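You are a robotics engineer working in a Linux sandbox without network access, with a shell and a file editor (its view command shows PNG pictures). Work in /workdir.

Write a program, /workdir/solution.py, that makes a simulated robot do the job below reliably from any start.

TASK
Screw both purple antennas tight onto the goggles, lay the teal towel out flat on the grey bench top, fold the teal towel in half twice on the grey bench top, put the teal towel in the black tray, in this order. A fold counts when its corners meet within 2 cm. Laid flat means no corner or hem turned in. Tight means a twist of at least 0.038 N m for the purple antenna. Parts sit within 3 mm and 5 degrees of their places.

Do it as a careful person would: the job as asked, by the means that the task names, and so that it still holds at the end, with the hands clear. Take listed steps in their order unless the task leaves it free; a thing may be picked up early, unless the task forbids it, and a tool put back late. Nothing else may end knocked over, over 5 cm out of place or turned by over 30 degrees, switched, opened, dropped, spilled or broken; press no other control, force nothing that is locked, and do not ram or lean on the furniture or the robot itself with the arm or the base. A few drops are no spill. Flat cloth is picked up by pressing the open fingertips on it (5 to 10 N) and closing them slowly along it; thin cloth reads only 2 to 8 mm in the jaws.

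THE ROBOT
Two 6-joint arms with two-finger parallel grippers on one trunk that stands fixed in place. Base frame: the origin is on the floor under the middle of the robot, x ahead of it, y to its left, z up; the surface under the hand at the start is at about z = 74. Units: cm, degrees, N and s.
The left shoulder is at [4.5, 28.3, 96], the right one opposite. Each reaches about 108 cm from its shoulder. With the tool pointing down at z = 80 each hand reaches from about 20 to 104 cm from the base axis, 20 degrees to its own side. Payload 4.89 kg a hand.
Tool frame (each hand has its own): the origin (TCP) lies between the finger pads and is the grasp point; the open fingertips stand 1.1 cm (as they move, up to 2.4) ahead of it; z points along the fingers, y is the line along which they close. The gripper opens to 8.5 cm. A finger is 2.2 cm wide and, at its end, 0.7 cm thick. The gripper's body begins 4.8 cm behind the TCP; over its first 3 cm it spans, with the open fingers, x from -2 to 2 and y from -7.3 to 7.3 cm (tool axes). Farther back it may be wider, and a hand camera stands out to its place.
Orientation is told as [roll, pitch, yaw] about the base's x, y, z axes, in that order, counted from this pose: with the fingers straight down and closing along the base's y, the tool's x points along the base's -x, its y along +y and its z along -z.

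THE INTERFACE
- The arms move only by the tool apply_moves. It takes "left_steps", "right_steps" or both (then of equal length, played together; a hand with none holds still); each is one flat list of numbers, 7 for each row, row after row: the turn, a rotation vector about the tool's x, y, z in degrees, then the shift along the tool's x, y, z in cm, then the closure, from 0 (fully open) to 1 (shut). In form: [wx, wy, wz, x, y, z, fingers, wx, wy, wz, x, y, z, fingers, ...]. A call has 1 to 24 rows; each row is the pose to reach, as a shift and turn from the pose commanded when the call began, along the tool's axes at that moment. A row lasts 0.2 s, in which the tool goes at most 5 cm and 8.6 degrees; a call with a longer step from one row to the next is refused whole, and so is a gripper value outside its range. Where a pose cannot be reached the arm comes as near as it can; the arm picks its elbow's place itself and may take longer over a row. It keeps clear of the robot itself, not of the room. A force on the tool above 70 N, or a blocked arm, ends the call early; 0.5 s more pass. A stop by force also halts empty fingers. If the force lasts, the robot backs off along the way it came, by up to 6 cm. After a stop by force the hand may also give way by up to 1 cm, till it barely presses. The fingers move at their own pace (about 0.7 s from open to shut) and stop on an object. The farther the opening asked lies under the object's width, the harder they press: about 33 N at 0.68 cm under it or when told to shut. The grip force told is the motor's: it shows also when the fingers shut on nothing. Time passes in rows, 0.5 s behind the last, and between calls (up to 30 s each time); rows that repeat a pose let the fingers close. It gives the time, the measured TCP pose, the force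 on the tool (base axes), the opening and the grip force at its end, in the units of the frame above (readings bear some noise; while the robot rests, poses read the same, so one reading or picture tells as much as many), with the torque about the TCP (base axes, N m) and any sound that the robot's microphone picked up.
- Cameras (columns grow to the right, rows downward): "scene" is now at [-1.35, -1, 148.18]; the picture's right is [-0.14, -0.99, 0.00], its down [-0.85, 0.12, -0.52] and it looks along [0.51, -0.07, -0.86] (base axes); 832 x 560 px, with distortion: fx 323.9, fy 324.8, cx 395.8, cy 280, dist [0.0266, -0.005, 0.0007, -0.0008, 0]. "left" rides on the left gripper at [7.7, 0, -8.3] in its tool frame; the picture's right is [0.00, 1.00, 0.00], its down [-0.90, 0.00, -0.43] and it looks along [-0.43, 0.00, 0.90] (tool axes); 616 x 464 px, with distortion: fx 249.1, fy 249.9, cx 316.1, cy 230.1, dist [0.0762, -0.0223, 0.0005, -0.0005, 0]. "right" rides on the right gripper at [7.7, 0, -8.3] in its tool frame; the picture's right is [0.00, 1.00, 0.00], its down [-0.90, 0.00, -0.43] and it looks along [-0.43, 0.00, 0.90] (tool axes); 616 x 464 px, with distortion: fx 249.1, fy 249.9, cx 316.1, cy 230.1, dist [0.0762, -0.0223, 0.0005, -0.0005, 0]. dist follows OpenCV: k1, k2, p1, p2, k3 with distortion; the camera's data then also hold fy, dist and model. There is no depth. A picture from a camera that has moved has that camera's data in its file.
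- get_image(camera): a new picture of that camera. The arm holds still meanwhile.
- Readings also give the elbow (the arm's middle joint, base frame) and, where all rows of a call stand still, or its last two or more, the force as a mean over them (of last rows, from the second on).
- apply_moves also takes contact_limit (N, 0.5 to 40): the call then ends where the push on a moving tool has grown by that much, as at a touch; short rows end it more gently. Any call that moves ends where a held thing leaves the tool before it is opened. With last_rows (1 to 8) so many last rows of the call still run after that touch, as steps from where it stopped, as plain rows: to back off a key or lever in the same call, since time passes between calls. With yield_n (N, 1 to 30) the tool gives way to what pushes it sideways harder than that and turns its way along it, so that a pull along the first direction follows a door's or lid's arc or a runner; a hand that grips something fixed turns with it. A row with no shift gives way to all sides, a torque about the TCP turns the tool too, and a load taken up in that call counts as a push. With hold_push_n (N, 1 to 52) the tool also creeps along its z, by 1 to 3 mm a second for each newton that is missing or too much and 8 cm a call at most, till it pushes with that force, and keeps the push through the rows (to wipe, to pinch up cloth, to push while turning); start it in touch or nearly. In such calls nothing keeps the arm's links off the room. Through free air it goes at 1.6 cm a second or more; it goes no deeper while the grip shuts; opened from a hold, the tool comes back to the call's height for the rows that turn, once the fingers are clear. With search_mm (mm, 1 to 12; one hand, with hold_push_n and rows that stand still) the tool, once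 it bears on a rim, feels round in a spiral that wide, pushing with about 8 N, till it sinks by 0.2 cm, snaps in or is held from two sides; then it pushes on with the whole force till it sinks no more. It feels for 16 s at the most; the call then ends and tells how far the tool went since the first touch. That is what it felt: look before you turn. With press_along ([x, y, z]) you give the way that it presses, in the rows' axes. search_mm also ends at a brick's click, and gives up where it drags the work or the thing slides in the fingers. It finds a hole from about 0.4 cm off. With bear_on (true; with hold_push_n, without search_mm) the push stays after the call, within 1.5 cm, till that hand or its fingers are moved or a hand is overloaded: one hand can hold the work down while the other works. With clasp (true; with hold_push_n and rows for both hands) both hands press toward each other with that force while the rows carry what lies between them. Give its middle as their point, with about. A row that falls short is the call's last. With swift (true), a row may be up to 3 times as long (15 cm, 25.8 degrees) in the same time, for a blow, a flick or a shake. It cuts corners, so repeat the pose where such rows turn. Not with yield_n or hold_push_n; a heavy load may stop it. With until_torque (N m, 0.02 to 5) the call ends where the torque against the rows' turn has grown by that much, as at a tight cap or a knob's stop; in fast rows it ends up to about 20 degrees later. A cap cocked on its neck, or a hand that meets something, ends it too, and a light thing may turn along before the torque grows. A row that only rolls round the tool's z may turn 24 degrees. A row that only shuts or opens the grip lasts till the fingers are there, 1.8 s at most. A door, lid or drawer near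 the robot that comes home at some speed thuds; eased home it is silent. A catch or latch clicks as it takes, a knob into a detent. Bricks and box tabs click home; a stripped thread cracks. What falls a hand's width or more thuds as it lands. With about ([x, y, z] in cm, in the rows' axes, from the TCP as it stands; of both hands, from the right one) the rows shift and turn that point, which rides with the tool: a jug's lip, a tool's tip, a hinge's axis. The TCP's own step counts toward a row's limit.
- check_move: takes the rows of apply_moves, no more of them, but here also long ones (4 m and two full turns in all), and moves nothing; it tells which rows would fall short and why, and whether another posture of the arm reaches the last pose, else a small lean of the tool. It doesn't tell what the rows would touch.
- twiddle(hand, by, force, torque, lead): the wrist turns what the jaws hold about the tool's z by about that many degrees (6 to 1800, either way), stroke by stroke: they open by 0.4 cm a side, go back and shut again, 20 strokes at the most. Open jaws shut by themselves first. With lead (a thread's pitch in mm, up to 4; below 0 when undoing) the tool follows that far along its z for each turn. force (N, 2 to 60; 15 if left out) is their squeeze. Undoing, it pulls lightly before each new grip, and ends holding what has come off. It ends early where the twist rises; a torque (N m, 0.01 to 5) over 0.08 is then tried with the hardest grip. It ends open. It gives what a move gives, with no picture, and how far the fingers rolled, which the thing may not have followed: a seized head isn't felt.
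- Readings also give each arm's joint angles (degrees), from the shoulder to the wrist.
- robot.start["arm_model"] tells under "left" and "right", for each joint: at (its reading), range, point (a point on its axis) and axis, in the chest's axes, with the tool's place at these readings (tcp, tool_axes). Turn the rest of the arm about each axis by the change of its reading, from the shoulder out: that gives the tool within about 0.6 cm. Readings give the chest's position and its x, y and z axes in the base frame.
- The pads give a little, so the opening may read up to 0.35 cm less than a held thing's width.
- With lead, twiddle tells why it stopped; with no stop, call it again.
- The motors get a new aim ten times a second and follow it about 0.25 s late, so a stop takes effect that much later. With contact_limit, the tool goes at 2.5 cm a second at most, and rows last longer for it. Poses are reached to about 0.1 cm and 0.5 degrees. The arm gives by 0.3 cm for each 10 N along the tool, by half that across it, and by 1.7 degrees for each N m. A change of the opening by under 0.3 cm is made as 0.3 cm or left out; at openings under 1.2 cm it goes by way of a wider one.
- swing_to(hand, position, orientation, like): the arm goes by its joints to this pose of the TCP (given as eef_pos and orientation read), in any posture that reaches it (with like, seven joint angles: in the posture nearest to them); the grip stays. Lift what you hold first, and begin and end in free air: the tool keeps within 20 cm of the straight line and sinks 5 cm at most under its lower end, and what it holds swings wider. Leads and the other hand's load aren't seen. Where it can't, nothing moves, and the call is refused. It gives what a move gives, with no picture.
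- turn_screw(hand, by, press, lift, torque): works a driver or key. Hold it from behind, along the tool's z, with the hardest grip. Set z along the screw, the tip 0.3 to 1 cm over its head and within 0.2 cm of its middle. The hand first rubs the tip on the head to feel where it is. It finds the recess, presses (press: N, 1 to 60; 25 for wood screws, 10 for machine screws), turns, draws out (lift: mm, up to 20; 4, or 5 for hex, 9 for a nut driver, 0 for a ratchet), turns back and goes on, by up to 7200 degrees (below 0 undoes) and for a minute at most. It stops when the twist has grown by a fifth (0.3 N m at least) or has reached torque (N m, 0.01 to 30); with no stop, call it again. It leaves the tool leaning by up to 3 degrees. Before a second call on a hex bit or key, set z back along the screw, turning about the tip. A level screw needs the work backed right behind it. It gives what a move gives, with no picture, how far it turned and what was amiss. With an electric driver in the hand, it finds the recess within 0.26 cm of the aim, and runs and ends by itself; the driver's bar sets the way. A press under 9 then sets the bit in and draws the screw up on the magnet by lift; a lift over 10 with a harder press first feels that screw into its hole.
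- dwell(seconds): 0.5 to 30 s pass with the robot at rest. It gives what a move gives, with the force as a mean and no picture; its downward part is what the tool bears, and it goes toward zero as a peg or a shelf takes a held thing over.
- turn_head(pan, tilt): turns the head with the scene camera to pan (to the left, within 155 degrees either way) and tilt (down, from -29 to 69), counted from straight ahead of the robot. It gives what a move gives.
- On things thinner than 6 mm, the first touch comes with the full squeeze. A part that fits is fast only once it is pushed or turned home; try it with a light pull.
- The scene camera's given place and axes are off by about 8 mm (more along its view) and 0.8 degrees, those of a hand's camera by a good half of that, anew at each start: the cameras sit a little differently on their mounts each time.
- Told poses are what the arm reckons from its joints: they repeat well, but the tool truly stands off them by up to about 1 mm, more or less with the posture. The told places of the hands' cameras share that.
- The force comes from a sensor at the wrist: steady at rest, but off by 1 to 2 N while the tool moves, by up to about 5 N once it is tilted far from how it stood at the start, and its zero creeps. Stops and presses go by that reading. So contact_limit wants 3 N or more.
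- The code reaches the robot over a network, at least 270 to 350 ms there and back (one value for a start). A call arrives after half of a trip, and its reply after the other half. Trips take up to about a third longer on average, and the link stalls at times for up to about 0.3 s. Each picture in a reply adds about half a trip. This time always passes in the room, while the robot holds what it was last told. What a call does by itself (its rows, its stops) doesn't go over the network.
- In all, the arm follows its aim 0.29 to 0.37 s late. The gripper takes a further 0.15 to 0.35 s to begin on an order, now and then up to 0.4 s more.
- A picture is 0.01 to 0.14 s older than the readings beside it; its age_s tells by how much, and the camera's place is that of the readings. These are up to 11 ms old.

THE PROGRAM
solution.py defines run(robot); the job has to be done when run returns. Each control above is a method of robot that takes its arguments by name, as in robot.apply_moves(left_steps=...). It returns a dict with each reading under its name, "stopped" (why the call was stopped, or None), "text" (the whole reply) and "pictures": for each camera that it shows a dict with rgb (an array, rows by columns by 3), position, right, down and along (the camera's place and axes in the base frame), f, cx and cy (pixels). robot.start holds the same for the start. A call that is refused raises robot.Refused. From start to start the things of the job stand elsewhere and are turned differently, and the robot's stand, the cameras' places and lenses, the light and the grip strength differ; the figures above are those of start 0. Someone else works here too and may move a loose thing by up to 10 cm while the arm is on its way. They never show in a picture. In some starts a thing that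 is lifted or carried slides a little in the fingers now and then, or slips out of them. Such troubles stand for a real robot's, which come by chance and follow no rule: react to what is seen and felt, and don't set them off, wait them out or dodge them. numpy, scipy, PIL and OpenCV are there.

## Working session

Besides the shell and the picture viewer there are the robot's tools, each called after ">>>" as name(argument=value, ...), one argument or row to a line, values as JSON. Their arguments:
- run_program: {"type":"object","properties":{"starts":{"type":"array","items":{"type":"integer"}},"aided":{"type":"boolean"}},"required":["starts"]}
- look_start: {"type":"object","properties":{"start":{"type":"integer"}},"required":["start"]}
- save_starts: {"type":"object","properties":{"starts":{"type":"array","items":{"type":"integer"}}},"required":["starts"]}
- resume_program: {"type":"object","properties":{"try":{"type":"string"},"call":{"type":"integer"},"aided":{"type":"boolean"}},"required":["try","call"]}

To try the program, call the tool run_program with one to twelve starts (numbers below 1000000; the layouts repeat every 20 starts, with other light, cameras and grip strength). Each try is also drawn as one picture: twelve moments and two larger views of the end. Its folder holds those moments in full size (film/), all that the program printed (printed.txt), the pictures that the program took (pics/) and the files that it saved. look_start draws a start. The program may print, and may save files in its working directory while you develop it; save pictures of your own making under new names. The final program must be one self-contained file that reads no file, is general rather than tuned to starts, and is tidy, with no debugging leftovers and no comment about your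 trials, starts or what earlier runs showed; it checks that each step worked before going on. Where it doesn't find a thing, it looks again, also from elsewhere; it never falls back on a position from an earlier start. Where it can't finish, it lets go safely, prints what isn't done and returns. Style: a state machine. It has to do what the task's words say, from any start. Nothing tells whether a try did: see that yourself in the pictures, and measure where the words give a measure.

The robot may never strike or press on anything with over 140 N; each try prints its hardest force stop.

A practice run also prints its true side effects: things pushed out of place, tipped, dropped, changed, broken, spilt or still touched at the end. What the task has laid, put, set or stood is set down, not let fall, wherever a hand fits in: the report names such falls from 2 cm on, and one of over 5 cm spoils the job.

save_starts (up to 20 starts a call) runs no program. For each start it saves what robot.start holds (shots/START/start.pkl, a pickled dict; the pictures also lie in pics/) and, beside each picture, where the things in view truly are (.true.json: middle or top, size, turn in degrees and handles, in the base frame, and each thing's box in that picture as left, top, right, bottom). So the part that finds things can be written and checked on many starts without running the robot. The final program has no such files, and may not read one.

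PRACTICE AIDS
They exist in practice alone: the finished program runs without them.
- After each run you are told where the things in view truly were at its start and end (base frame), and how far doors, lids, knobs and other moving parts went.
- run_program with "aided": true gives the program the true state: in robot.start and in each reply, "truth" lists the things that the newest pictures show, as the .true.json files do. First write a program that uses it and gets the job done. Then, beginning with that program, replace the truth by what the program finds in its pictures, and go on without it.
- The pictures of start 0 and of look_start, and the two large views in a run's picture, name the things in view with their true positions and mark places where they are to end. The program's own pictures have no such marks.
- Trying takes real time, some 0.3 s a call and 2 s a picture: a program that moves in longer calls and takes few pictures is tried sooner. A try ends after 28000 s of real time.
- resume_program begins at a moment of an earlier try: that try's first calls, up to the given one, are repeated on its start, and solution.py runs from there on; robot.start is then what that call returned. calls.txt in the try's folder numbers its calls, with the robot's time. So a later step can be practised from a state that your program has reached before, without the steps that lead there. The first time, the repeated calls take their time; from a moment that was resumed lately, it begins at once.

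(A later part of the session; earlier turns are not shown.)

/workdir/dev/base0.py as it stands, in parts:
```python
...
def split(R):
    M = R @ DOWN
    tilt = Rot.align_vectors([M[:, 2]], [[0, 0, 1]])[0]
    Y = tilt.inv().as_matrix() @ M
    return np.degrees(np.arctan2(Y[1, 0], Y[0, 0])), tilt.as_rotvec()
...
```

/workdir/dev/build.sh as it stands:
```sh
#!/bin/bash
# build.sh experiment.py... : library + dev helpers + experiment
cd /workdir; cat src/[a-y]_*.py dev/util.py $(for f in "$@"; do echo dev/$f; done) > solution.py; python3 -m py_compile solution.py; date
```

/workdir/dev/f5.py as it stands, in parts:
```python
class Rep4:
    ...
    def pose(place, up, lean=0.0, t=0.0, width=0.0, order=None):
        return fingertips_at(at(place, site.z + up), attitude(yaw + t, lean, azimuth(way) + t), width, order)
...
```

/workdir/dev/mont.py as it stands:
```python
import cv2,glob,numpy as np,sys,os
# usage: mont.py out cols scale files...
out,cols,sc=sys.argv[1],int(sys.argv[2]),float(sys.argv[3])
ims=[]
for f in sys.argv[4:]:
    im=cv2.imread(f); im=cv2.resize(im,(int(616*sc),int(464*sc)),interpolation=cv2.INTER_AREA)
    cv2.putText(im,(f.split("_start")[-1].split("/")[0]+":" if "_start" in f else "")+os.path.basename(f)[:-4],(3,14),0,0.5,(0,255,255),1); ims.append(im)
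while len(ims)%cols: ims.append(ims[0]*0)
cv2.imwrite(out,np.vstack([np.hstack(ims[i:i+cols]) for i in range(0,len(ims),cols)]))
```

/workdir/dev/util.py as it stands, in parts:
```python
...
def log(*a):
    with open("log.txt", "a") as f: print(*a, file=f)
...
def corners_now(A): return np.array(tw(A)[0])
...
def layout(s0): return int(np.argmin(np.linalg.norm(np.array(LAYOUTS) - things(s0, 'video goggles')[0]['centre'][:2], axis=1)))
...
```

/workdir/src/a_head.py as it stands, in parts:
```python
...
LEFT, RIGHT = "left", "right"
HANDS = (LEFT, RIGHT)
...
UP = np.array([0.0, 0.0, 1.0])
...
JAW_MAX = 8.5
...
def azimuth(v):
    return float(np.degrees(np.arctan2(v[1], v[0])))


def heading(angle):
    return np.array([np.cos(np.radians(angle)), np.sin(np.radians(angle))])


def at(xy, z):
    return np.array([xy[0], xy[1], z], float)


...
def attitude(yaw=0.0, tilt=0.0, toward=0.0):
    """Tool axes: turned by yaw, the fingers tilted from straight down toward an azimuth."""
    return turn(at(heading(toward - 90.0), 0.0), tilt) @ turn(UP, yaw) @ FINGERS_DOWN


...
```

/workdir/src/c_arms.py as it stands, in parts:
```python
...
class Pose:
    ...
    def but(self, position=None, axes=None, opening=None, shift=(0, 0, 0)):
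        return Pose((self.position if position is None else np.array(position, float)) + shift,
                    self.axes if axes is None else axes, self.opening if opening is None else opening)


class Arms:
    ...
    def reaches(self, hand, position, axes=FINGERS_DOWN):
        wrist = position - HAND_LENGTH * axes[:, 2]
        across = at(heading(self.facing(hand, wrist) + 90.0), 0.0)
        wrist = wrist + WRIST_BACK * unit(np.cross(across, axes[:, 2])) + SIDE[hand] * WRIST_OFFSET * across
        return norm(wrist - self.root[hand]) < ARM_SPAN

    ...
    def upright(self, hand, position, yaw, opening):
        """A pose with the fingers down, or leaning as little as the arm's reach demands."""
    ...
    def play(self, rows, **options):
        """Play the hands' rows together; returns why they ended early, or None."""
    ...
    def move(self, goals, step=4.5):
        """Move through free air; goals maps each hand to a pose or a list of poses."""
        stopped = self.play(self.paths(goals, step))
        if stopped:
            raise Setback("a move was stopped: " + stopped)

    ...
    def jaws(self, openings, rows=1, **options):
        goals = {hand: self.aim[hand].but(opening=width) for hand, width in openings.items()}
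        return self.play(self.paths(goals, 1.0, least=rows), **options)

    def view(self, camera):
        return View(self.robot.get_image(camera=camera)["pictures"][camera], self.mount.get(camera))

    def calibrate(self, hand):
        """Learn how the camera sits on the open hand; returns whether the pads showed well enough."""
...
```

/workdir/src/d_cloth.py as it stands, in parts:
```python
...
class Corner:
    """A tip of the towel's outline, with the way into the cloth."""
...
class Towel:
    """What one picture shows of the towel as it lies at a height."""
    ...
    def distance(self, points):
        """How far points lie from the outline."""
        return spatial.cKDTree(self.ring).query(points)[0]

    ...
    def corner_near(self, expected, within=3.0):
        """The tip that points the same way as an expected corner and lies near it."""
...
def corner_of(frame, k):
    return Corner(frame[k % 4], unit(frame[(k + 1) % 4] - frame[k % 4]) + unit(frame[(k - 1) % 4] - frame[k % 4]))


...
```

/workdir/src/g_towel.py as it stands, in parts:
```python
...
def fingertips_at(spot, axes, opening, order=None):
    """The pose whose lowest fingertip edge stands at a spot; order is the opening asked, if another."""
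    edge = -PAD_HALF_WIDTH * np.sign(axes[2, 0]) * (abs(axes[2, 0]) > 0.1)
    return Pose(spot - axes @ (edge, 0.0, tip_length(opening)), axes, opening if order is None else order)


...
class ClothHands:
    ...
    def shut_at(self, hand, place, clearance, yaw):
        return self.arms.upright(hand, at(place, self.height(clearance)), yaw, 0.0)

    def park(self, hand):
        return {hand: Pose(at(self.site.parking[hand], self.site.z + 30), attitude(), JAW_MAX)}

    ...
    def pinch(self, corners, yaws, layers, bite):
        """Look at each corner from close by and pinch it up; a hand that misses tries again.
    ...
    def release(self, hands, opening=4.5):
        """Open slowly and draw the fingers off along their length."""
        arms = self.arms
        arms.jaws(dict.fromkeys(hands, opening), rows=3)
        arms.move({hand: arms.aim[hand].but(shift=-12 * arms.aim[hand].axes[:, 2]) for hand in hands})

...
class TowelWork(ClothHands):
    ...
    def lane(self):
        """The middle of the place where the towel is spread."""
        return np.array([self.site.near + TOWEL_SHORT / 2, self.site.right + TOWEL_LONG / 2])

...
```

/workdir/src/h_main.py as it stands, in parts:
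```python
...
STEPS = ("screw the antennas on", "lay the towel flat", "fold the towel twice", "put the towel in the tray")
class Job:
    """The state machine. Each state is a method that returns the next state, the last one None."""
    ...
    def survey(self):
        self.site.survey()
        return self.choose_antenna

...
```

```bash
cd /workdir; for r in 063 066; do for d in runs/${r}_*; do if grep -q ^FOLD2 $d/log.txt; then echo $d $(head -1 $d/log.txt | cut -c1-40); grep -h "^FOLD1\|^OPEN\|^FOLD2" $d/log.txt | sed 's/ (0\.[0-9]*, .*//'; fi; done; done; grep -h "TIGHT" runs/066*/log.txt | cut -c1-60
```

```text
runs/063_start0 {'s': 0.6, 'low': 2.0, 'short': 0.0, 'ac
FOLD1 Ln(-0.3 21.2 0.8) Lf(-0.6 21.1 0.3) Rn(0.4 -21.3 1.5) Rf(0.7 -22.6 0.3) m43.8
OPEN C(-0.2 -0.4 0.3) D(-0.1 -0.2 0.8) B(-0.6 -0.8 1.2) A(-2.0 -0.0 2.6) max 1.9
FOLD2 C(-0.2 -0.4 0.3) D(-0.1 -0.2 0.8) B(-0.6 -0.8 1.2) A(-2.0 -0.0 2.6) max 1.9
runs/063_start1 {'s': 0.6, 'low': 2.8, 'short': 0.0, 'ac
FOLD1 Ln(-0.7 21.4 1.0) Lf(-1.1 21.0 0.3) Rn(0.5 -21.1 1.6) Rf(1.2 -22.5 0.3) m43.9
OPEN C(-0.1 -0.3 0.3) D(0.1 -0.1 0.8) B(-0.2 -0.9 1.2) A(-1.3 0.0 2.7) max 1.4
FOLD2 C(-0.1 -0.3 0.3) D(0.1 -0.1 0.8) B(-0.2 -0.9 1.2) A(-1.3 0.0 2.7) max 1.4
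runs/063_start10 {'s': 0.2, 'low': 2.0, 'short': 0.0, 'ac
FOLD1 Ln(0.7 21.3 1.5) Lf(0.9 21.7 0.3) Rn(-0.7 -21.5 0.9) Rf(-0.5 -22.0 0.3) m43.7
OPEN C(0.5 -0.1 0.3) D(0.1 -0.2 1.3) B(0.4 -0.2 3.7) A(-0.6 -0.3 3.2) max 1.1
FOLD2 C(0.5 -0.1 0.3) D(0.1 -0.3 1.1) B(1.4 -0.3 1.8) A(-0.3 -0.4 2.3) max 1.7
runs/063_start12 {'s': 0.2, 'low': 2.8, 'short': 0.0, 'ac
FOLD1 Ln(-0.1 21.4 0.9) Lf(-0.2 21.6 0.3) Rn(0.2 -21.0 1.8) Rf(0.2 -22.1 0.8) m43.7
OPEN C(0.1 -0.2 0.3) D(-0.1 -0.1 0.9) B(-0.6 0.4 1.6) A(-2.8 -0.3 2.3) max 3.0
FOLD2 C(0.1 -0.2 0.3) D(-0.1 -0.1 0.9) B(-0.6 0.4 1.6) A(-2.8 -0.3 2.3) max 3.0
runs/063_start13 {'s': 0.9, 'low': 2.8, 'short': 0.0, 'ac
FOLD1 Ln(1.2 21.3 1.5) Lf(0.8 20.9 0.3) Rn(-0.7 -21.4 0.9) Rf(-0.6 -22.9 0.7) m44.2
OPEN C(-0.3 -0.3 0.4) D(0.1 0.1 1.1) B(0.2 -0.7 1.8) A(0.1 0.4 2.3) max 1.1
FOLD2 C(-0.3 -0.3 0.4) D(0.1 0.1 1.1) B(0.2 -0.7 1.8) A(0.1 0.4 2.3) max 1.1
runs/063_start17 {'s': 0.6, 'low': 2.0, 'short': 0.0, 'ac
FOLD1 Ln(1.1 21.5 1.3) Lf(1.4 20.9 0.3) Rn(-1.4 -20.5 1.6) Rf(-1.5 -22.4 0.9) m44.0
OPEN C(-0.6 -0.3 0.3) D(-0.1 -0.4 1.3) B(-0.2 -0.4 1.9) A(-0.8 0.2 2.6) max 0.9
FOLD2 C(-0.6 -0.3 0.3) D(-0.1 -0.4 1.3) B(-0.2 -0.4 1.9) A(-0.8 0.2 2.6) max 0.9
runs/063_start19 {'s': 0.6, 'low': 2.4, 'short': 0.0, 'ac
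FOLD1 Ln(2.4 21.1 1.6) Lf(2.3 21.3 0.4) Rn(-1.8 -21.1 1.0) Rf(-1.8 -22.3 0.7) m43.8
OPEN C(0.1 -0.3 0.4) D(-0.0 0.0 1.2) B(0.5 0.2 1.8) A(-1.2 1.1 2.3) max 1.9
FOLD2 C(0.1 -0.3 0.4) D(-0.0 0.0 1.2) B(0.5 0.2 1.8) A(-1.2 0.8 2.3) max 1.8
runs/063_start3 {'s': 0.2, 'low': 2.4, 'short': 0.0, 'ac
FOLD1 Ln(-1.4 21.0 0.9) Lf(-1.7 21.5 0.3) Rn(1.8 -21.0 1.3) Rf(2.0 -22.1 0.3) m43.8
OPEN C(0.2 -0.1 0.3) D(-0.4 0.2 0.8) B(-0.4 -0.7 1.4) A(-0.6 -0.1 2.3) max 0.9
FOLD2 C(0.2 -0.1 0.3) D(-0.4 0.2 0.8) B(-0.4 -0.7 1.4) A(-0.6 -0.1 2.3) max 0.9
runs/063_start7 {'s': 0.6, 'low': 2.8, 'short': 0.0, 'ac
FOLD1 Ln(0.1 21.0 1.2) Lf(1.3 21.2 0.3) Rn(-1.7 -21.3 1.0) Rf(-1.9 -22.3 0.7) m43.6
OPEN C(-0.0 0.4 0.3) D(-0.4 -0.5 1.1) B(0.7 0.1 1.2) A(-0.5 0.8 3.3) max 1.3
FOLD2 C(-0.0 0.4 0.3) D(-0.3 -0.6 1.0) B(0.7 0.1 1.1) A(-0.3 0.4 2.0) max 1.2
runs/063_start9 {'s': 0.6, 'low': 2.4, 'short': 0.0, 'ac
FOLD1 Ln(0.6 21.2 0.9) Lf(0.2 21.1 0.3) Rn(-0.3 -21.3 1.0) Rf(0.1 -22.5 1.0) m43.7
OPEN C(-0.3 -0.7 0.3) D(-0.2 -0.3 0.9) B(-0.3 -0.6 1.6) A(-1.6 0.8 2.2) max 2.1
FOLD2 C(-0.4 -0.7 0.3) D(-0.2 -0.3 0.9) B(-0.3 -0.6 1.6) A(-1.6 0.7 2.2) max 1.9
runs/066_start0 {'s': 0.6, 'low': 2.4, 'short': -0.5, 'a
FOLD1 Ln(-0.4 21.3 0.9) Lf(-0.5 21.2 0.3) Rn(0.6 -21.2 1.7) Rf(0.9 -22.6 0.5) m43.9
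OPEN C(0.1 -0.4 0.3) D(0.2 -0.2 0.9) B(0.2 -1.0 1.3) A(-0.9 -0.6 2.1) max 1.2
FOLD2 C(0.1 -0.4 0.3) D(0.2 -0.2 0.9) B(0.2 -1.0 1.3) A(-0.9 -0.6 2.1) max 1.2
runs/066_start1 {'s': 0.6, 'low': 2.8, 'short': -0.5, 'a
FOLD1 Ln(-0.4 21.4 0.9) Lf(-0.6 21.1 0.3) Rn(0.5 -21.4 0.9) Rf(0.7 -22.4 0.3) m43.8
OPEN C(-0.1 -0.3 0.3) D(0.2 -0.0 0.8) B(0.8 -0.6 1.6) A(0.0 -0.4 2.2) max 1.0
FOLD2 C(-0.1 -0.3 0.3) D(0.2 -0.0 0.8) B(0.8 -0.6 1.6) A(0.0 -0.4 2.2) max 1.0
runs/066_start10 {'s': 0.6, 'low': 2.4, 'short': -0.5, 'a
FOLD1 Ln(0.6 21.1 1.6) Lf(0.3 21.3 0.3) Rn(-0.2 -21.3 1.0) Rf(0.1 -22.5 0.7) m43.8
OPEN C(0.2 -0.3 0.3) D(0.1 0.2 0.9) B(0.4 0.7 5.0) A(-1.1 1.0 4.8) max 1.8
FOLD2 C(0.2 -0.3 0.3) D(0.1 0.1 0.9) B(4.4 0.9 0.4) A(1.4 0.5 1.7) max 4.4
runs/066_start13 {'s': 0.6, 'low': 2.8, 'short': -0.5, 'a
FOLD1 Ln(0.9 21.3 1.4) Lf(1.2 21.4 0.3) Rn(-0.9 -21.5 0.9) Rf(-1.0 -22.5 0.3) m44.0
OPEN C(-0.1 -0.1 0.3) D(-0.3 -0.4 1.3) B(0.8 0.0 1.7) A(-1.6 0.5 2.3) max 2.4
FOLD2 C(-0.1 -0.1 0.3) D(-0.3 -0.4 1.3) B(0.8 0.0 1.7) A(-1.6 0.5 2.3) max 2.4
runs/066_start17 {'s': 0.6, 'low': 2.4, 'short': -0.5, 'a
FOLD1 Ln(1.8 21.2 1.7) Lf(1.7 21.1 0.3) Rn(-1.5 -20.4 1.5) Rf(-1.6 -22.4 0.8) m43.7
OPEN C(0.2 -0.5 0.3) D(0.2 -0.2 1.4) B(1.3 -0.4 2.0) A(-1.6 -0.7 3.1) max 2.9
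FOLD2 C(0.2 -0.5 0.3) D(0.3 -0.2 1.2) B(1.3 -0.4 1.7) A(0.4 -0.6 2.3) max 1.1
runs/066_start3 {'s': 0.6, 'low': 2.4, 'short': -0.5, 'a
FOLD1 Ln(-0.2 21.3 0.9) Lf(-0.3 21.1 0.3) Rn(0.4 -21.5 0.9) Rf(0.5 -22.5 0.3) m43.8
OPEN C(-0.1 -0.3 0.3) D(0.1 -0.2 0.9) B(0.3 0.3 3.8) A(-0.3 0.2 4.0) max 0.7
FOLD2 C(-0.1 -0.3 0.3) D(0.1 -0.2 0.8) B(1.5 0.1 1.4) A(0.2 -0.1 2.3) max 1.6
runs/066_start7 {'s': 0.6, 'low': 2.8, 'short': -0.5, 'a
FOLD1 Ln(0.5 21.2 1.5) Lf(0.6 21.2 0.3) Rn(-0.8 -21.3 0.8) Rf(-0.2 -22.6 0.8) m43.8
OPEN C(0.1 -0.2 0.3) D(0.1 -0.2 1.0) B(0.9 -0.9 1.6) A(-0.7 -0.1 2.2) max 1.7
FOLD2 C(0.1 -0.2 0.3) D(0.1 -0.2 1.0) B(0.9 -0.9 1.6) A(-0.7 -0.1 2.2) max 1.7
TIGHT [0.   0.07 0.07] [([40.0, -27.5, 80.7], 81.0, 0), ([60
TIGHT [0.    0.075 0.075] [([40.0, -27.5, 80.7], 80.0, 0), (
TIGHT [0.    0.056 0.066] [([55.0, -6.1, 80.7], 59.0, 0), ([
NOT TIGHT [ 0.     0.012 -0.008  0.002 -0.018  0.002] [([55.
TIGHT [0.    0.068 0.068] [([55.0, -6.3, 80.7], 58.0, 0), ([
NOT TIGHT [0.   0.03 0.02 0.   0.01 0.01] [([45.0, -18.8, 80
TIGHT [0.    0.073 0.103] [([45.1, -18.8, 80.7], 82.0, 0), (
TIGHT [0.    0.067 0.087] [([46.9, -18.6, 80.7], 73.0, 0), (
TIGHT [0.   0.06 0.1 ] [([55.2, -10.1, 74.8], 104.0, 87), ([
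NOT TIGHT [0.   0.05 0.04 0.04 0.01 0.03] [([39.9, -8.3, 80.
NOT TIGHT [ 0.    -0.009  0.001  0.031  0.021  0.021] [([40.
TIGHT [0.    0.059 0.089] [([40.0, -8.2, 80.7], 86.0, 0), ([
TIGHT [0.    0.063 0.083] [([47.4, -19.9, 80.7], 83.0, 0), (
TIGHT [0.    0.064 0.054] [([47.4, -19.8, 80.7], 82.0, 0), (
```

```bash
cd /workdir; for d in runs/066_start{10,3,13,17,0,1} runs/063_start{10,12}; do echo $d; sed -n '/^PICK/,/^FOLD2/p' $d/log.txt | grep -v "frame-tip" | sed 's/ (0\.[0-9]*, / top /' | cut -c1-120; done; ls runs/066_start10/pics | tail -8
```

```text
runs/066_start10
PICK C(43.5 -0.6 0.3) D(43.3 -0.3 1.6) B(0.9 -0.4 1.0) A(-0.3 -0.0 0.7) max 43.8 top 76.0) F 1.3
  press ['0.28 3.0', '0.28 3.5']
  press ['0.13 5.1', '0.16 7.9']
GRIP C(43.1 -0.6 0.3) D(42.9 -0.2 1.6) B(3.2 0.2 4.6) A(2.9 0.5 4.3) max 40.2 top 79.1) F 3.3
   w [0.65, 0.44]
   drawn 14 [-1.6 -0.6] [43.2 29.4]
UNDER C(-0.1 -0.4 0.3) D(-0.3 0.0 1.5) B(-8.1 1.7 11.7) A(-8.4 2.0 11.4) max 8.7 top 86.4) F 2.8
LAID C(0.1 -0.3 0.3) D(-0.1 0.1 1.6) B(-2.9 -0.2 4.0) A(-3.2 0.1 3.8) max 3.3 top 78.9) F 3.8
OPEN C(0.2 -0.3 0.3) D(0.1 0.2 0.9) B(0.4 0.7 5.0) A(-1.1 1.0 4.8) max 1.8 top 79.0) F 1.7
FOLD2 C(0.2 -0.3 0.3) D(0.1 0.1 0.9) B(4.4 0.9 0.4) A(1.4 0.5 1.7) max 4.4 top 77.2) F 1.6
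runs/066_start3
PICK C(43.4 -0.3 0.3) D(43.6 -0.2 0.9) B(0.8 -0.0 0.9) A(-0.2 0.1 0.3) max 43.8 top 75.9) F 1.4
  press ['0.28 4.6', '0.28 2.3']
  press ['0.21 7.8', '0.09 4.4']
GRIP C(42.9 -0.2 0.3) D(43.0 -0.1 0.9) B(2.9 -0.1 4.8) A(2.8 1.3 3.3) max 40.2 top 79.6) F 3.9
   w [0.6, 0.92]
   drawn 9 [0.6 0.5] [45.6 29.4]
UNDER C(-0.2 -0.3 0.3) D(-0.1 -0.2 0.9) B(-9.7 -0.8 12.3) A(-9.7 0.6 10.8) max 9.6 top 87.0) F 4.8
LAID C(-0.1 -0.3 0.3) D(0.1 -0.2 0.9) B(-3.3 -0.6 5.0) A(-3.5 0.8 3.4) max 3.7 top 79.5) F 4.7
OPEN C(-0.1 -0.3 0.3) D(0.1 -0.2 0.9) B(0.3 0.3 3.8) A(-0.3 0.2 4.0) max 0.7 top 78.0) F 1.5
FOLD2 C(-0.1 -0.3 0.3) D(0.1 -0.2 0.8) B(1.5 0.1 1.4) A(0.2 -0.1 2.3) max 1.6 top 77.3) F 1.7
runs/066_start13
PICK C(43.7 0.1 0.3) D(43.6 -0.1 1.4) B(0.8 0.0 0.9) A(-0.2 -0.0 0.3) max 44.0 top 76.0) F 1.8
  press ['0.28 3.2', '0.28 3.6']
  press ['0.14 5.9', '0.16 6.6']
GRIP C(43.3 -0.0 0.3) D(43.1 -0.2 1.3) B(2.8 1.0 5.2) A(2.8 0.2 2.9) max 40.5 top 79.2) F 2.6
   w [0.43, 0.52]
   drawn 15 [-0.5  0.6] [45.3 29.7]
UNDER C(-0.1 -0.1 0.3) D(-0.3 -0.3 1.3) B(-9.6 1.6 12.5) A(-9.9 0.9 10.1) max 9.9 top 86.5) F 2.1
LAID C(-0.1 -0.1 0.3) D(-0.3 -0.3 1.4) B(-3.1 0.7 5.3) A(-3.5 -0.1 3.1) max 3.4 top 79.3) F 2.3
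OPEN C(-0.1 -0.1 0.3) D(-0.3 -0.4 1.3) B(0.8 0.0 1.7) A(-1.6 0.5 2.3) max 2.4 top 77.3) F 1.9
FOLD2 C(-0.1 -0.1 0.3) D(-0.3 -0.4 1.3) B(0.8 0.0 1.7) A(-1.6 0.5 2.3) max 2.4 top 77.3) F 2.0
runs/066_start17
PICK C(43.3 -0.3 0.3) D(43.4 -0.2 1.7) B(1.7 -0.2 1.5) A(-0.3 -0.2 0.8) max 43.7 top 76.0) F 1.0
  press ['0.28 1.8', '0.28 2.4']
  press ['0.07 4.7', '0.10 5.0']
GRIP C(43.0 -0.3 0.3) D(43.1 0.0 1.8) B(3.1 1.0 5.0) A(2.9 1.0 4.6) max 40.2 top 79.2) F 2.1
   w [0.64, 0.53]
   drawn 9 [0.6 1.2] [46.5 30.7]
UNDER C(-0.2 -0.5 0.3) D(-0.2 -0.1 1.8) B(-10.0 0.4 12.3) A(-10.3 0.3 12.0) max 10.1 top 86.4) F 4.8
LAID C(0.0 -0.5 0.3) D(-0.1 -0.1 1.8) B(-2.8 0.4 4.7) A(-3.1 0.4 4.4) max 3.3 top 78.8) F 4.4
OPEN C(0.2 -0.5 0.3) D(0.2 -0.2 1.4) B(1.3 -0.4 2.0) A(-1.6 -0.7 3.1) max 2.9 top 77.7) F 0.9
FOLD2 C(0.2 -0.5 0.3) D(0.3 -0.2 1.2) B(1.3 -0.4 1.7) A(0.4 -0.6 2.3) max 1.1 top 77.1) F 0.6
runs/066_start0
PICK C(43.7 0.1 0.3) D(43.8 0.2 0.9) B(1.3 -0.3 1.7) A(-0.1 -0.0 0.5) max 43.9 top 75.9) F 1.0
  press ['0.28 1.7', '0.28 3.6']
  press ['0.06 4.3', '0.16 5.8']
GRIP C(43.3 0.0 0.3) D(43.3 0.2 0.9) B(3.0 -0.0 5.0) A(2.5 0.4 4.6) max 40.7 top 79.2) F 0.8
   w [0.53, 0.65]
   drawn 23 [-1.2  0.9] [44.7 29.2]
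UNDER C(-0.0 -0.4 0.3) D(-0.0 -0.2 0.9) B(-9.9 0.9 12.1) A(-10.3 1.3 11.8) max 10.4 top 86.3) F 1.4
LAID C(-0.0 -0.4 0.3) D(0.1 -0.2 0.9) B(-3.0 -0.7 4.5) A(-3.4 -0.3 4.3) max 3.5 top 78.8) F 2.1
OPEN C(0.1 -0.4 0.3) D(0.2 -0.2 0.9) B(0.2 -1.0 1.3) A(-0.9 -0.6 2.1) max 1.2 top 77.5) F 1.2
FOLD2 C(0.1 -0.4 0.3) D(0.2 -0.2 0.9) B(0.2 -1.0 1.3) A(-0.9 -0.6 2.1) max 1.2 top 77.5) F 1.1
runs/066_start1
PICK C(43.5 0.2 0.3) D(43.8 0.4 0.9) B(1.0 -0.2 0.9) A(0.0 -0.0 0.3) max 43.8 top 76.0) F 0.9
  press ['0.28 6.7', '0.28 1.2']
  press ['0.31 6.7', '0.04 6.2']
GRIP C(43.2 0.1 0.3) D(43.5 0.5 0.9) B(3.0 -0.1 4.9) A(2.9 1.6 4.5) max 40.7 top 79.3) F 1.4
   w [0.55, 0.65]
   drawn 8 [0.2 1.2] [44.2 29. ]
UNDER C(-0.2 -0.3 0.3) D(0.1 0.0 0.9) B(-10.0 -0.4 12.0) A(-10.3 1.3 11.9) max 10.5 top 86.4) F 1.1
LAID C(-0.2 -0.3 0.3) D(0.1 -0.1 0.8) B(-2.6 -0.7 4.4) A(-3.2 1.1 4.7) max 3.5 top 79.2) F 1.7
OPEN C(-0.1 -0.3 0.3) D(0.2 -0.0 0.8) B(0.8 -0.6 1.6) A(0.0 -0.4 2.2) max 1.0 top 77.1) F 1.4
FOLD2 C(-0.1 -0.3 0.3) D(0.2 -0.0 0.8) B(0.8 -0.6 1.6) A(0.0 -0.4 2.2) max 1.0 top 77.1) F 1.1
runs/063_start10
PICK C(43.5 -0.5 0.3) D(43.1 -0.7 1.5) B(0.3 -0.2 0.9) A(-0.2 0.0 0.3) max 43.7 top 76.0) F 1.7
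  press ['0.28 4.5', '0.28 5.0']
GRIP C(43.0 -0.6 0.3) D(42.5 -0.8 1.4) B(2.8 0.8 5.8) A(1.3 0.7 2.4) max 41.7 top 79.8) F 1.7
   w [0.75, 0.44]
   drawn 15 [-1.3  0. ] [44.6 29.2]
UNDER C(0.1 -0.1 0.3) D(-0.3 -0.3 1.4) B(-8.9 2.1 13.1) A(-10.7 1.8 9.8) max 11.0 top 87.1) F 2.1
LAID C(0.5 -0.1 0.3) D(-0.0 -0.2 1.5) B(-3.7 0.5 5.3) A(-5.3 0.1 2.3) max 5.8 top 79.3) F 6.1
OPEN C(0.5 -0.1 0.3) D(0.1 -0.2 1.3) B(0.4 -0.2 3.7) A(-0.6 -0.3 3.2) max 1.1 top 77.7) F 1.3
FOLD2 C(0.5 -0.1 0.3) D(0.1 -0.3 1.1) B(1.4 -0.3 1.8) A(-0.3 -0.4 2.3) max 1.7 top 77.3) F 1.4
runs/063_start12
PICK C(43.4 0.1 0.3) D(43.2 0.2 0.9) B(0.8 -0.1 1.8) A(-0.3 -0.1 0.8) max 43.7 top 76.0) F 0.5
  press ['0.28 5.4', '0.28 3.3']
  press ['0.25 5.3', '0.14 6.4']
GRIP C(43.1 0.1 0.3) D(42.8 0.2 0.9) B(2.8 0.7 4.6) A(2.0 0.4 3.2) max 41.1 top 78.9) F 1.0
   w [0.55, 0.59]
   drawn 23 [0.5 1. ] [45.4 30.7]
UNDER C(0.1 -0.2 0.3) D(-0.2 0.0 0.9) B(-10.2 0.2 12.0) A(-11.1 -0.4 10.2) max 11.3 top 86.1) F 0.6
LAID C(0.1 -0.2 0.3) D(-0.2 0.0 0.9) B(-3.8 0.5 4.8) A(-4.6 -0.2 3.3) max 4.7 top 78.9) F 0.9
OPEN C(0.1 -0.2 0.3) D(-0.1 -0.1 0.9) B(-0.6 0.4 1.6) A(-2.8 -0.3 2.3) max 3.0 top 77.5) F 0.3
FOLD2 C(0.1 -0.2 0.3) D(-0.1 -0.1 0.9) B(-0.6 0.4 1.6) A(-2.8 -0.3 2.3) max 3.0 top 77.5) F 1.2
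109_left.json
109_left.png
119_left.json
119_left.png
127_left.json
127_left.png
129_left.json
129_left.png
```

```bash
cd /workdir; ls runs/066_start10/pics/*.png | tail -6; python3 dev/mont.py /tmp/m.png 2 1.2 $(ls runs/066_start10/pics/*.png | tail -4)
```

```text
runs/066_start10/pics/100_right.png
runs/066_start10/pics/106_left.png
runs/066_start10/pics/109_left.png
runs/066_start10/pics/119_left.png
runs/066_start10/pics/127_left.png
runs/066_start10/pics/129_left.png
```

View /tmp/m.png

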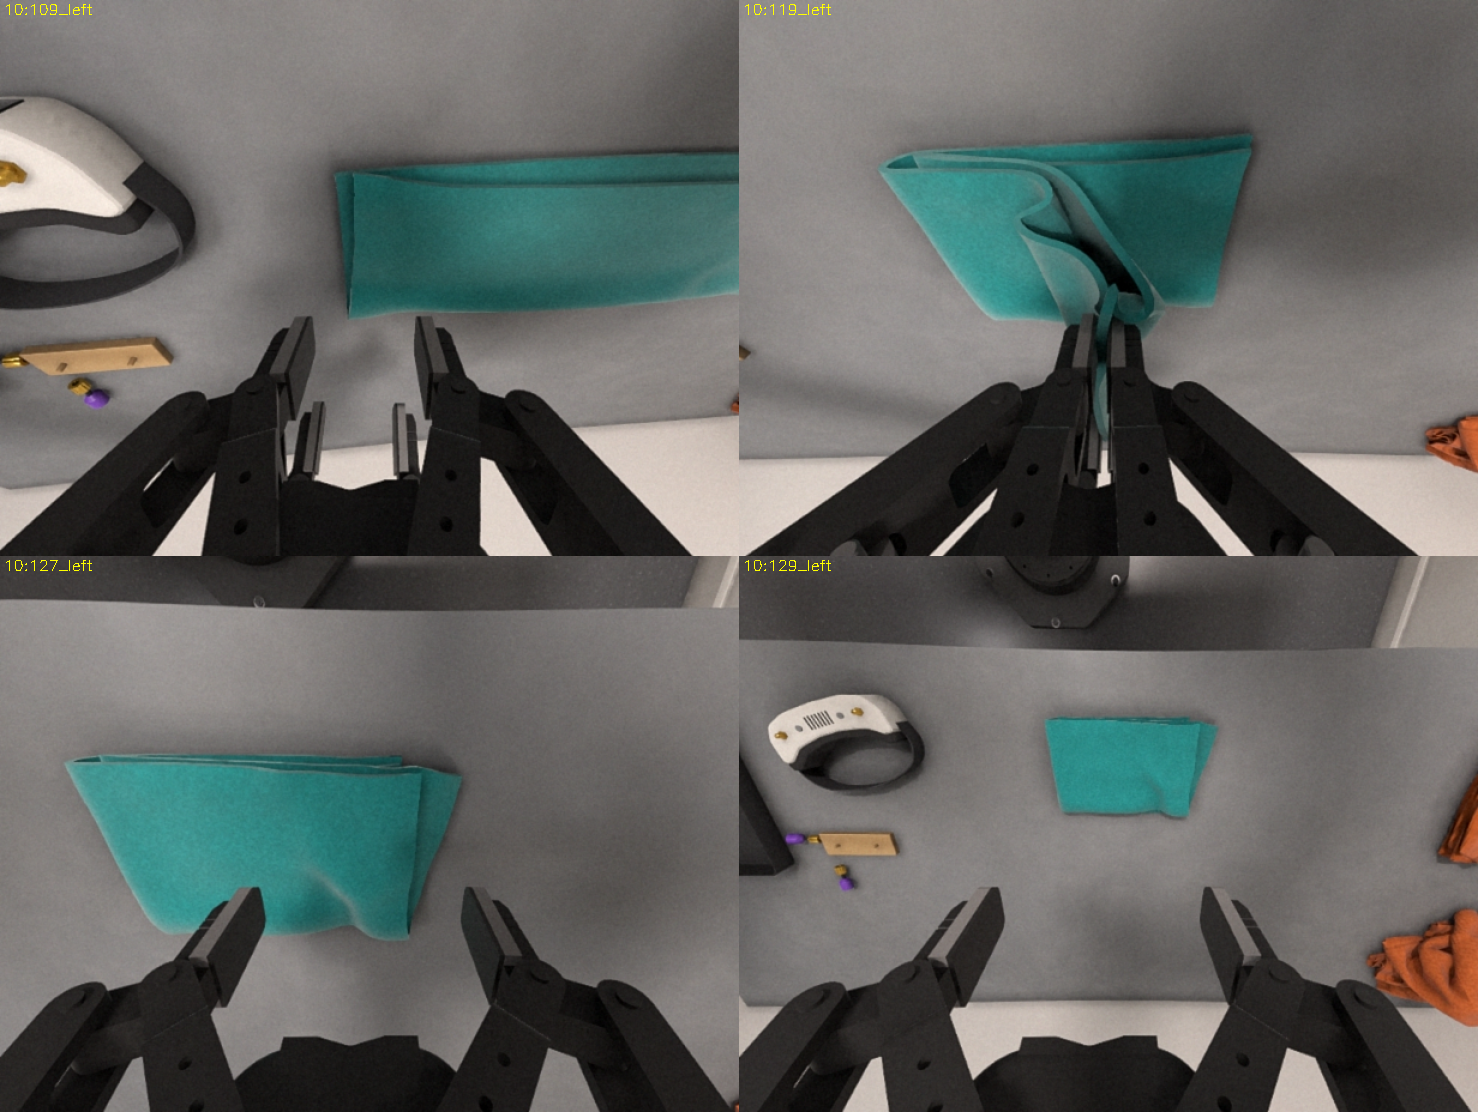

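```bash
cd /workdir; cat > dev/e49.py <<'E'
def cycle(W, inward, kind, post, bite):
    arms, site, rep = W.arms, W.site, W.rep
    c = corners_now(arms)[:, :2]
    if spatial.distance.pdist(c).max() > 4.5: return False
    corner = Corner(c.mean(axis=0) - 0.3 * inward, inward); yaw = azimuth(inward)
    log("CYCLE", kind, post, bite); rep("BEFORE")
    grip = W.pinch({RIGHT: corner}, {RIGHT: yaw}, 4, bite)[RIGHT].tip + bite * inward
    rep("SGRIP")
    trail, length, end = heading(yaw - 11), 26.8 - bite, grip
    start = end + length * trail
    def leaning(place, clearance, lean):
        poses = (fingertips_at(at(place, site.z + clearance), attitude(yaw, -tilt, yaw), 0.0) for tilt in range(lean, 0, -5))
        return next((pose for pose in poses if arms.reaches(RIGHT, pose.position, pose.axes)), None) or W.shut_at(RIGHT, place, clearance, yaw)
    arms.move({RIGHT: [leaning(grip + run * trail, cl, lean) for run, cl, lean in ((0, 6, 25), (4, 14, 50), (10, 24, 70), (length, length + 6, 70), (length, length + 2, 70))]}, step=3.5)
    low = 2.3 if kind == "air" else 0.5
    arms.move({RIGHT: [leaning(start - 6 * trail, length - 5, 70), leaning(end + 6 * trail, 8, 35), leaning(end + 1.5 * trail, 3, 0), leaning(end, low, 0)]}, step=2.5)
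    rep("STOWED")
    axes = arms.aim[RIGHT].axes
    def tips(depth, z, w, order=None): return fingertips_at(at(end + (depth - bite) * inward, site.z + z), axes, w, order)
    if kind == "slow": arms.jaws({RIGHT: 2.0}); arms.jaws({RIGHT: 7.5}, rows=18)
    if kind == "press":
        arms.play({RIGHT: [tips(bite, -0.1, 1.0, 0.0)] * 2 + [tips(bite, -0.1, w - 0.6, w) for w in np.linspace(1.6, 8.4, 16)] + [tips(bite, -0.1, 8.4)] * 2})
    if kind == "comb":
        arms.jaws({RIGHT: 2.4})
        arms.play({RIGHT: [tips(d, 0.3, 2.4) for d in np.linspace(bite, -0.8, 12)]})
    W.release([RIGHT], {"press": 8.4, "comb": 4.5}.get(kind, 7.5))
    rep("END")
    tip = Towel(arms.view(RIGHT), site.z + 1.5).corner_near(Corner(end - bite * inward, inward), 4.0).tip
    end = tip + bite * inward
    if post < 5:
        arms.move({RIGHT: [tips(1.2, 5, 6.8), tips(1.2, 0.12, 6.8)]}, step=2.0)
        arms.play({RIGHT: [tips(1.2, 0.12, w + 0.5, w) for w in np.linspace(6.3, post, 8)] + [tips(1.2, 0.12, post)] * 2})
        rep("SQUEEZED")
        arms.jaws({RIGHT: 6.8}, rows=6)
    else:
        arms.move({RIGHT: [tips(4.0, 7, 1.5), tips(4.0, 4.5, 1.5)]})
        arms.play({RIGHT: [tips(4.0, z, 1.5) for z in np.linspace(4.2, 1.3, 6)] + [tips(4.0, 1.3, w - 0.5, w) for w in np.linspace(2.0, 8.4, 12)] + [tips(4.0, 1.3, 8.4)] * 2})
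    arms.move({RIGHT: arms.aim[RIGHT].but(shift=10 * UP)}, step=3.0)
    rep("POST")
    return True

def run(robot):
    global P
    order = [0, 1, 3, 7, 10, 13, 17, 9, 19, 12, 4, 5, 2, 8, 11, 6, 14, 15, 18, 16]; V = order.index(layout(robot.start))
    P = dict(s=(0.6, 0.9)[V % 2], low=2.6, short=-0.25, across=-0.4, open=(4.6, 4.6, 5.6, 5.6)[V % 4], slack=(4.0, 3.0, 4.0), pat=0)
    log(P)
    job = Job(robot); job.MOST_SETBACKS = 2
    A, site, W = job.arms, job.site, job.cloth
    def prepare():
        for h in HANDS: A.calibrate(h)
        A.move(job.cloth.park(LEFT)); site.survey(); job.antennas = 1; job.undone = list(STEPS[1:])
        job.place = site.teal.mean(axis=0) if len(site.teal) else job.cloth.lane(); log("SITE", site.near, site.right, site.front, job.place)
        return job.inspect
    sp, rt = job.spread, job.retrieve
    def spread(): return sp() if A.reading["t"] < 250 else None
    def retrieve(): return rt() if A.reading["t"] < 200 else None
    def stow():
        frame = job.towel.frame(); inward = corner_of(frame, int(np.argmax(frame @ (-1.0, 1.0)))).inward
        A.move(W.park(LEFT)); A.move({RIGHT: A.upright(RIGHT, at(corners_now(A).mean(axis=0), site.z + 24.0), azimuth(inward), JAW_MAX)})
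        kinds = ["fast", "slow", "air", "press", "comb"]
        try:
            for n in range(7):
                if A.reading["t"] > 470 or not cycle(W, inward, kinds[(n + V) % 5], (3.2, 2.0, 9)[(n + V // 5) % 3], (3.8, 3.1)[(n + V // 2) % 2]): break
        except Setback as e: log("SETBACK", e)
    job.prepare, job.spread, job.retrieve, job.stow = prepare, spread, retrieve, stow
    try: job.run()
    except Exception as e:
        import traceback; log(traceback.format_exc()); print("EXC", e)
E
dev/build.sh e49.py
cat > dev/cy.py <<'E'
import sys,re,glob,numpy as np
from scipy.spatial.distance import pdist
rows=[]
for d in sorted(glob.glob(f'runs/{sys.argv[1]}_*')):
    cur=None
    for l in open(d+'/log.txt'):
        if l.startswith('CYCLE'): cur={'k':l.split()[1:],'d':d.split('start')[1]}; rows.append(cur)
        elif cur is not None and 'C(' in l:
            cur[l.split()[0]]=np.array([list(map(float,m.split())) for m in re.findall(r'[CDBA]\(([^)]*)\)',l)])
def f(c):
    u=(c[:,:2]@[1,-1])/1.414; v=(c[:,:2]@[1,1])/1.414
    return "%.1f(o%.1f l%.1f z%.1f)"%(pdist(c[:,:2]).max(),np.ptp(u),np.ptp(v),c[:,2].max())
for r in sorted(rows,key=lambda r:r['k']):
    print("%2s"%r['d'],"%-16s"%' '.join(r['k']),' '.join(f(r[n]) if n in r else '-' for n in ('BEFORE','STOWED','END','POST')))
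E
```

```text
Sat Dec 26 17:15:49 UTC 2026
```

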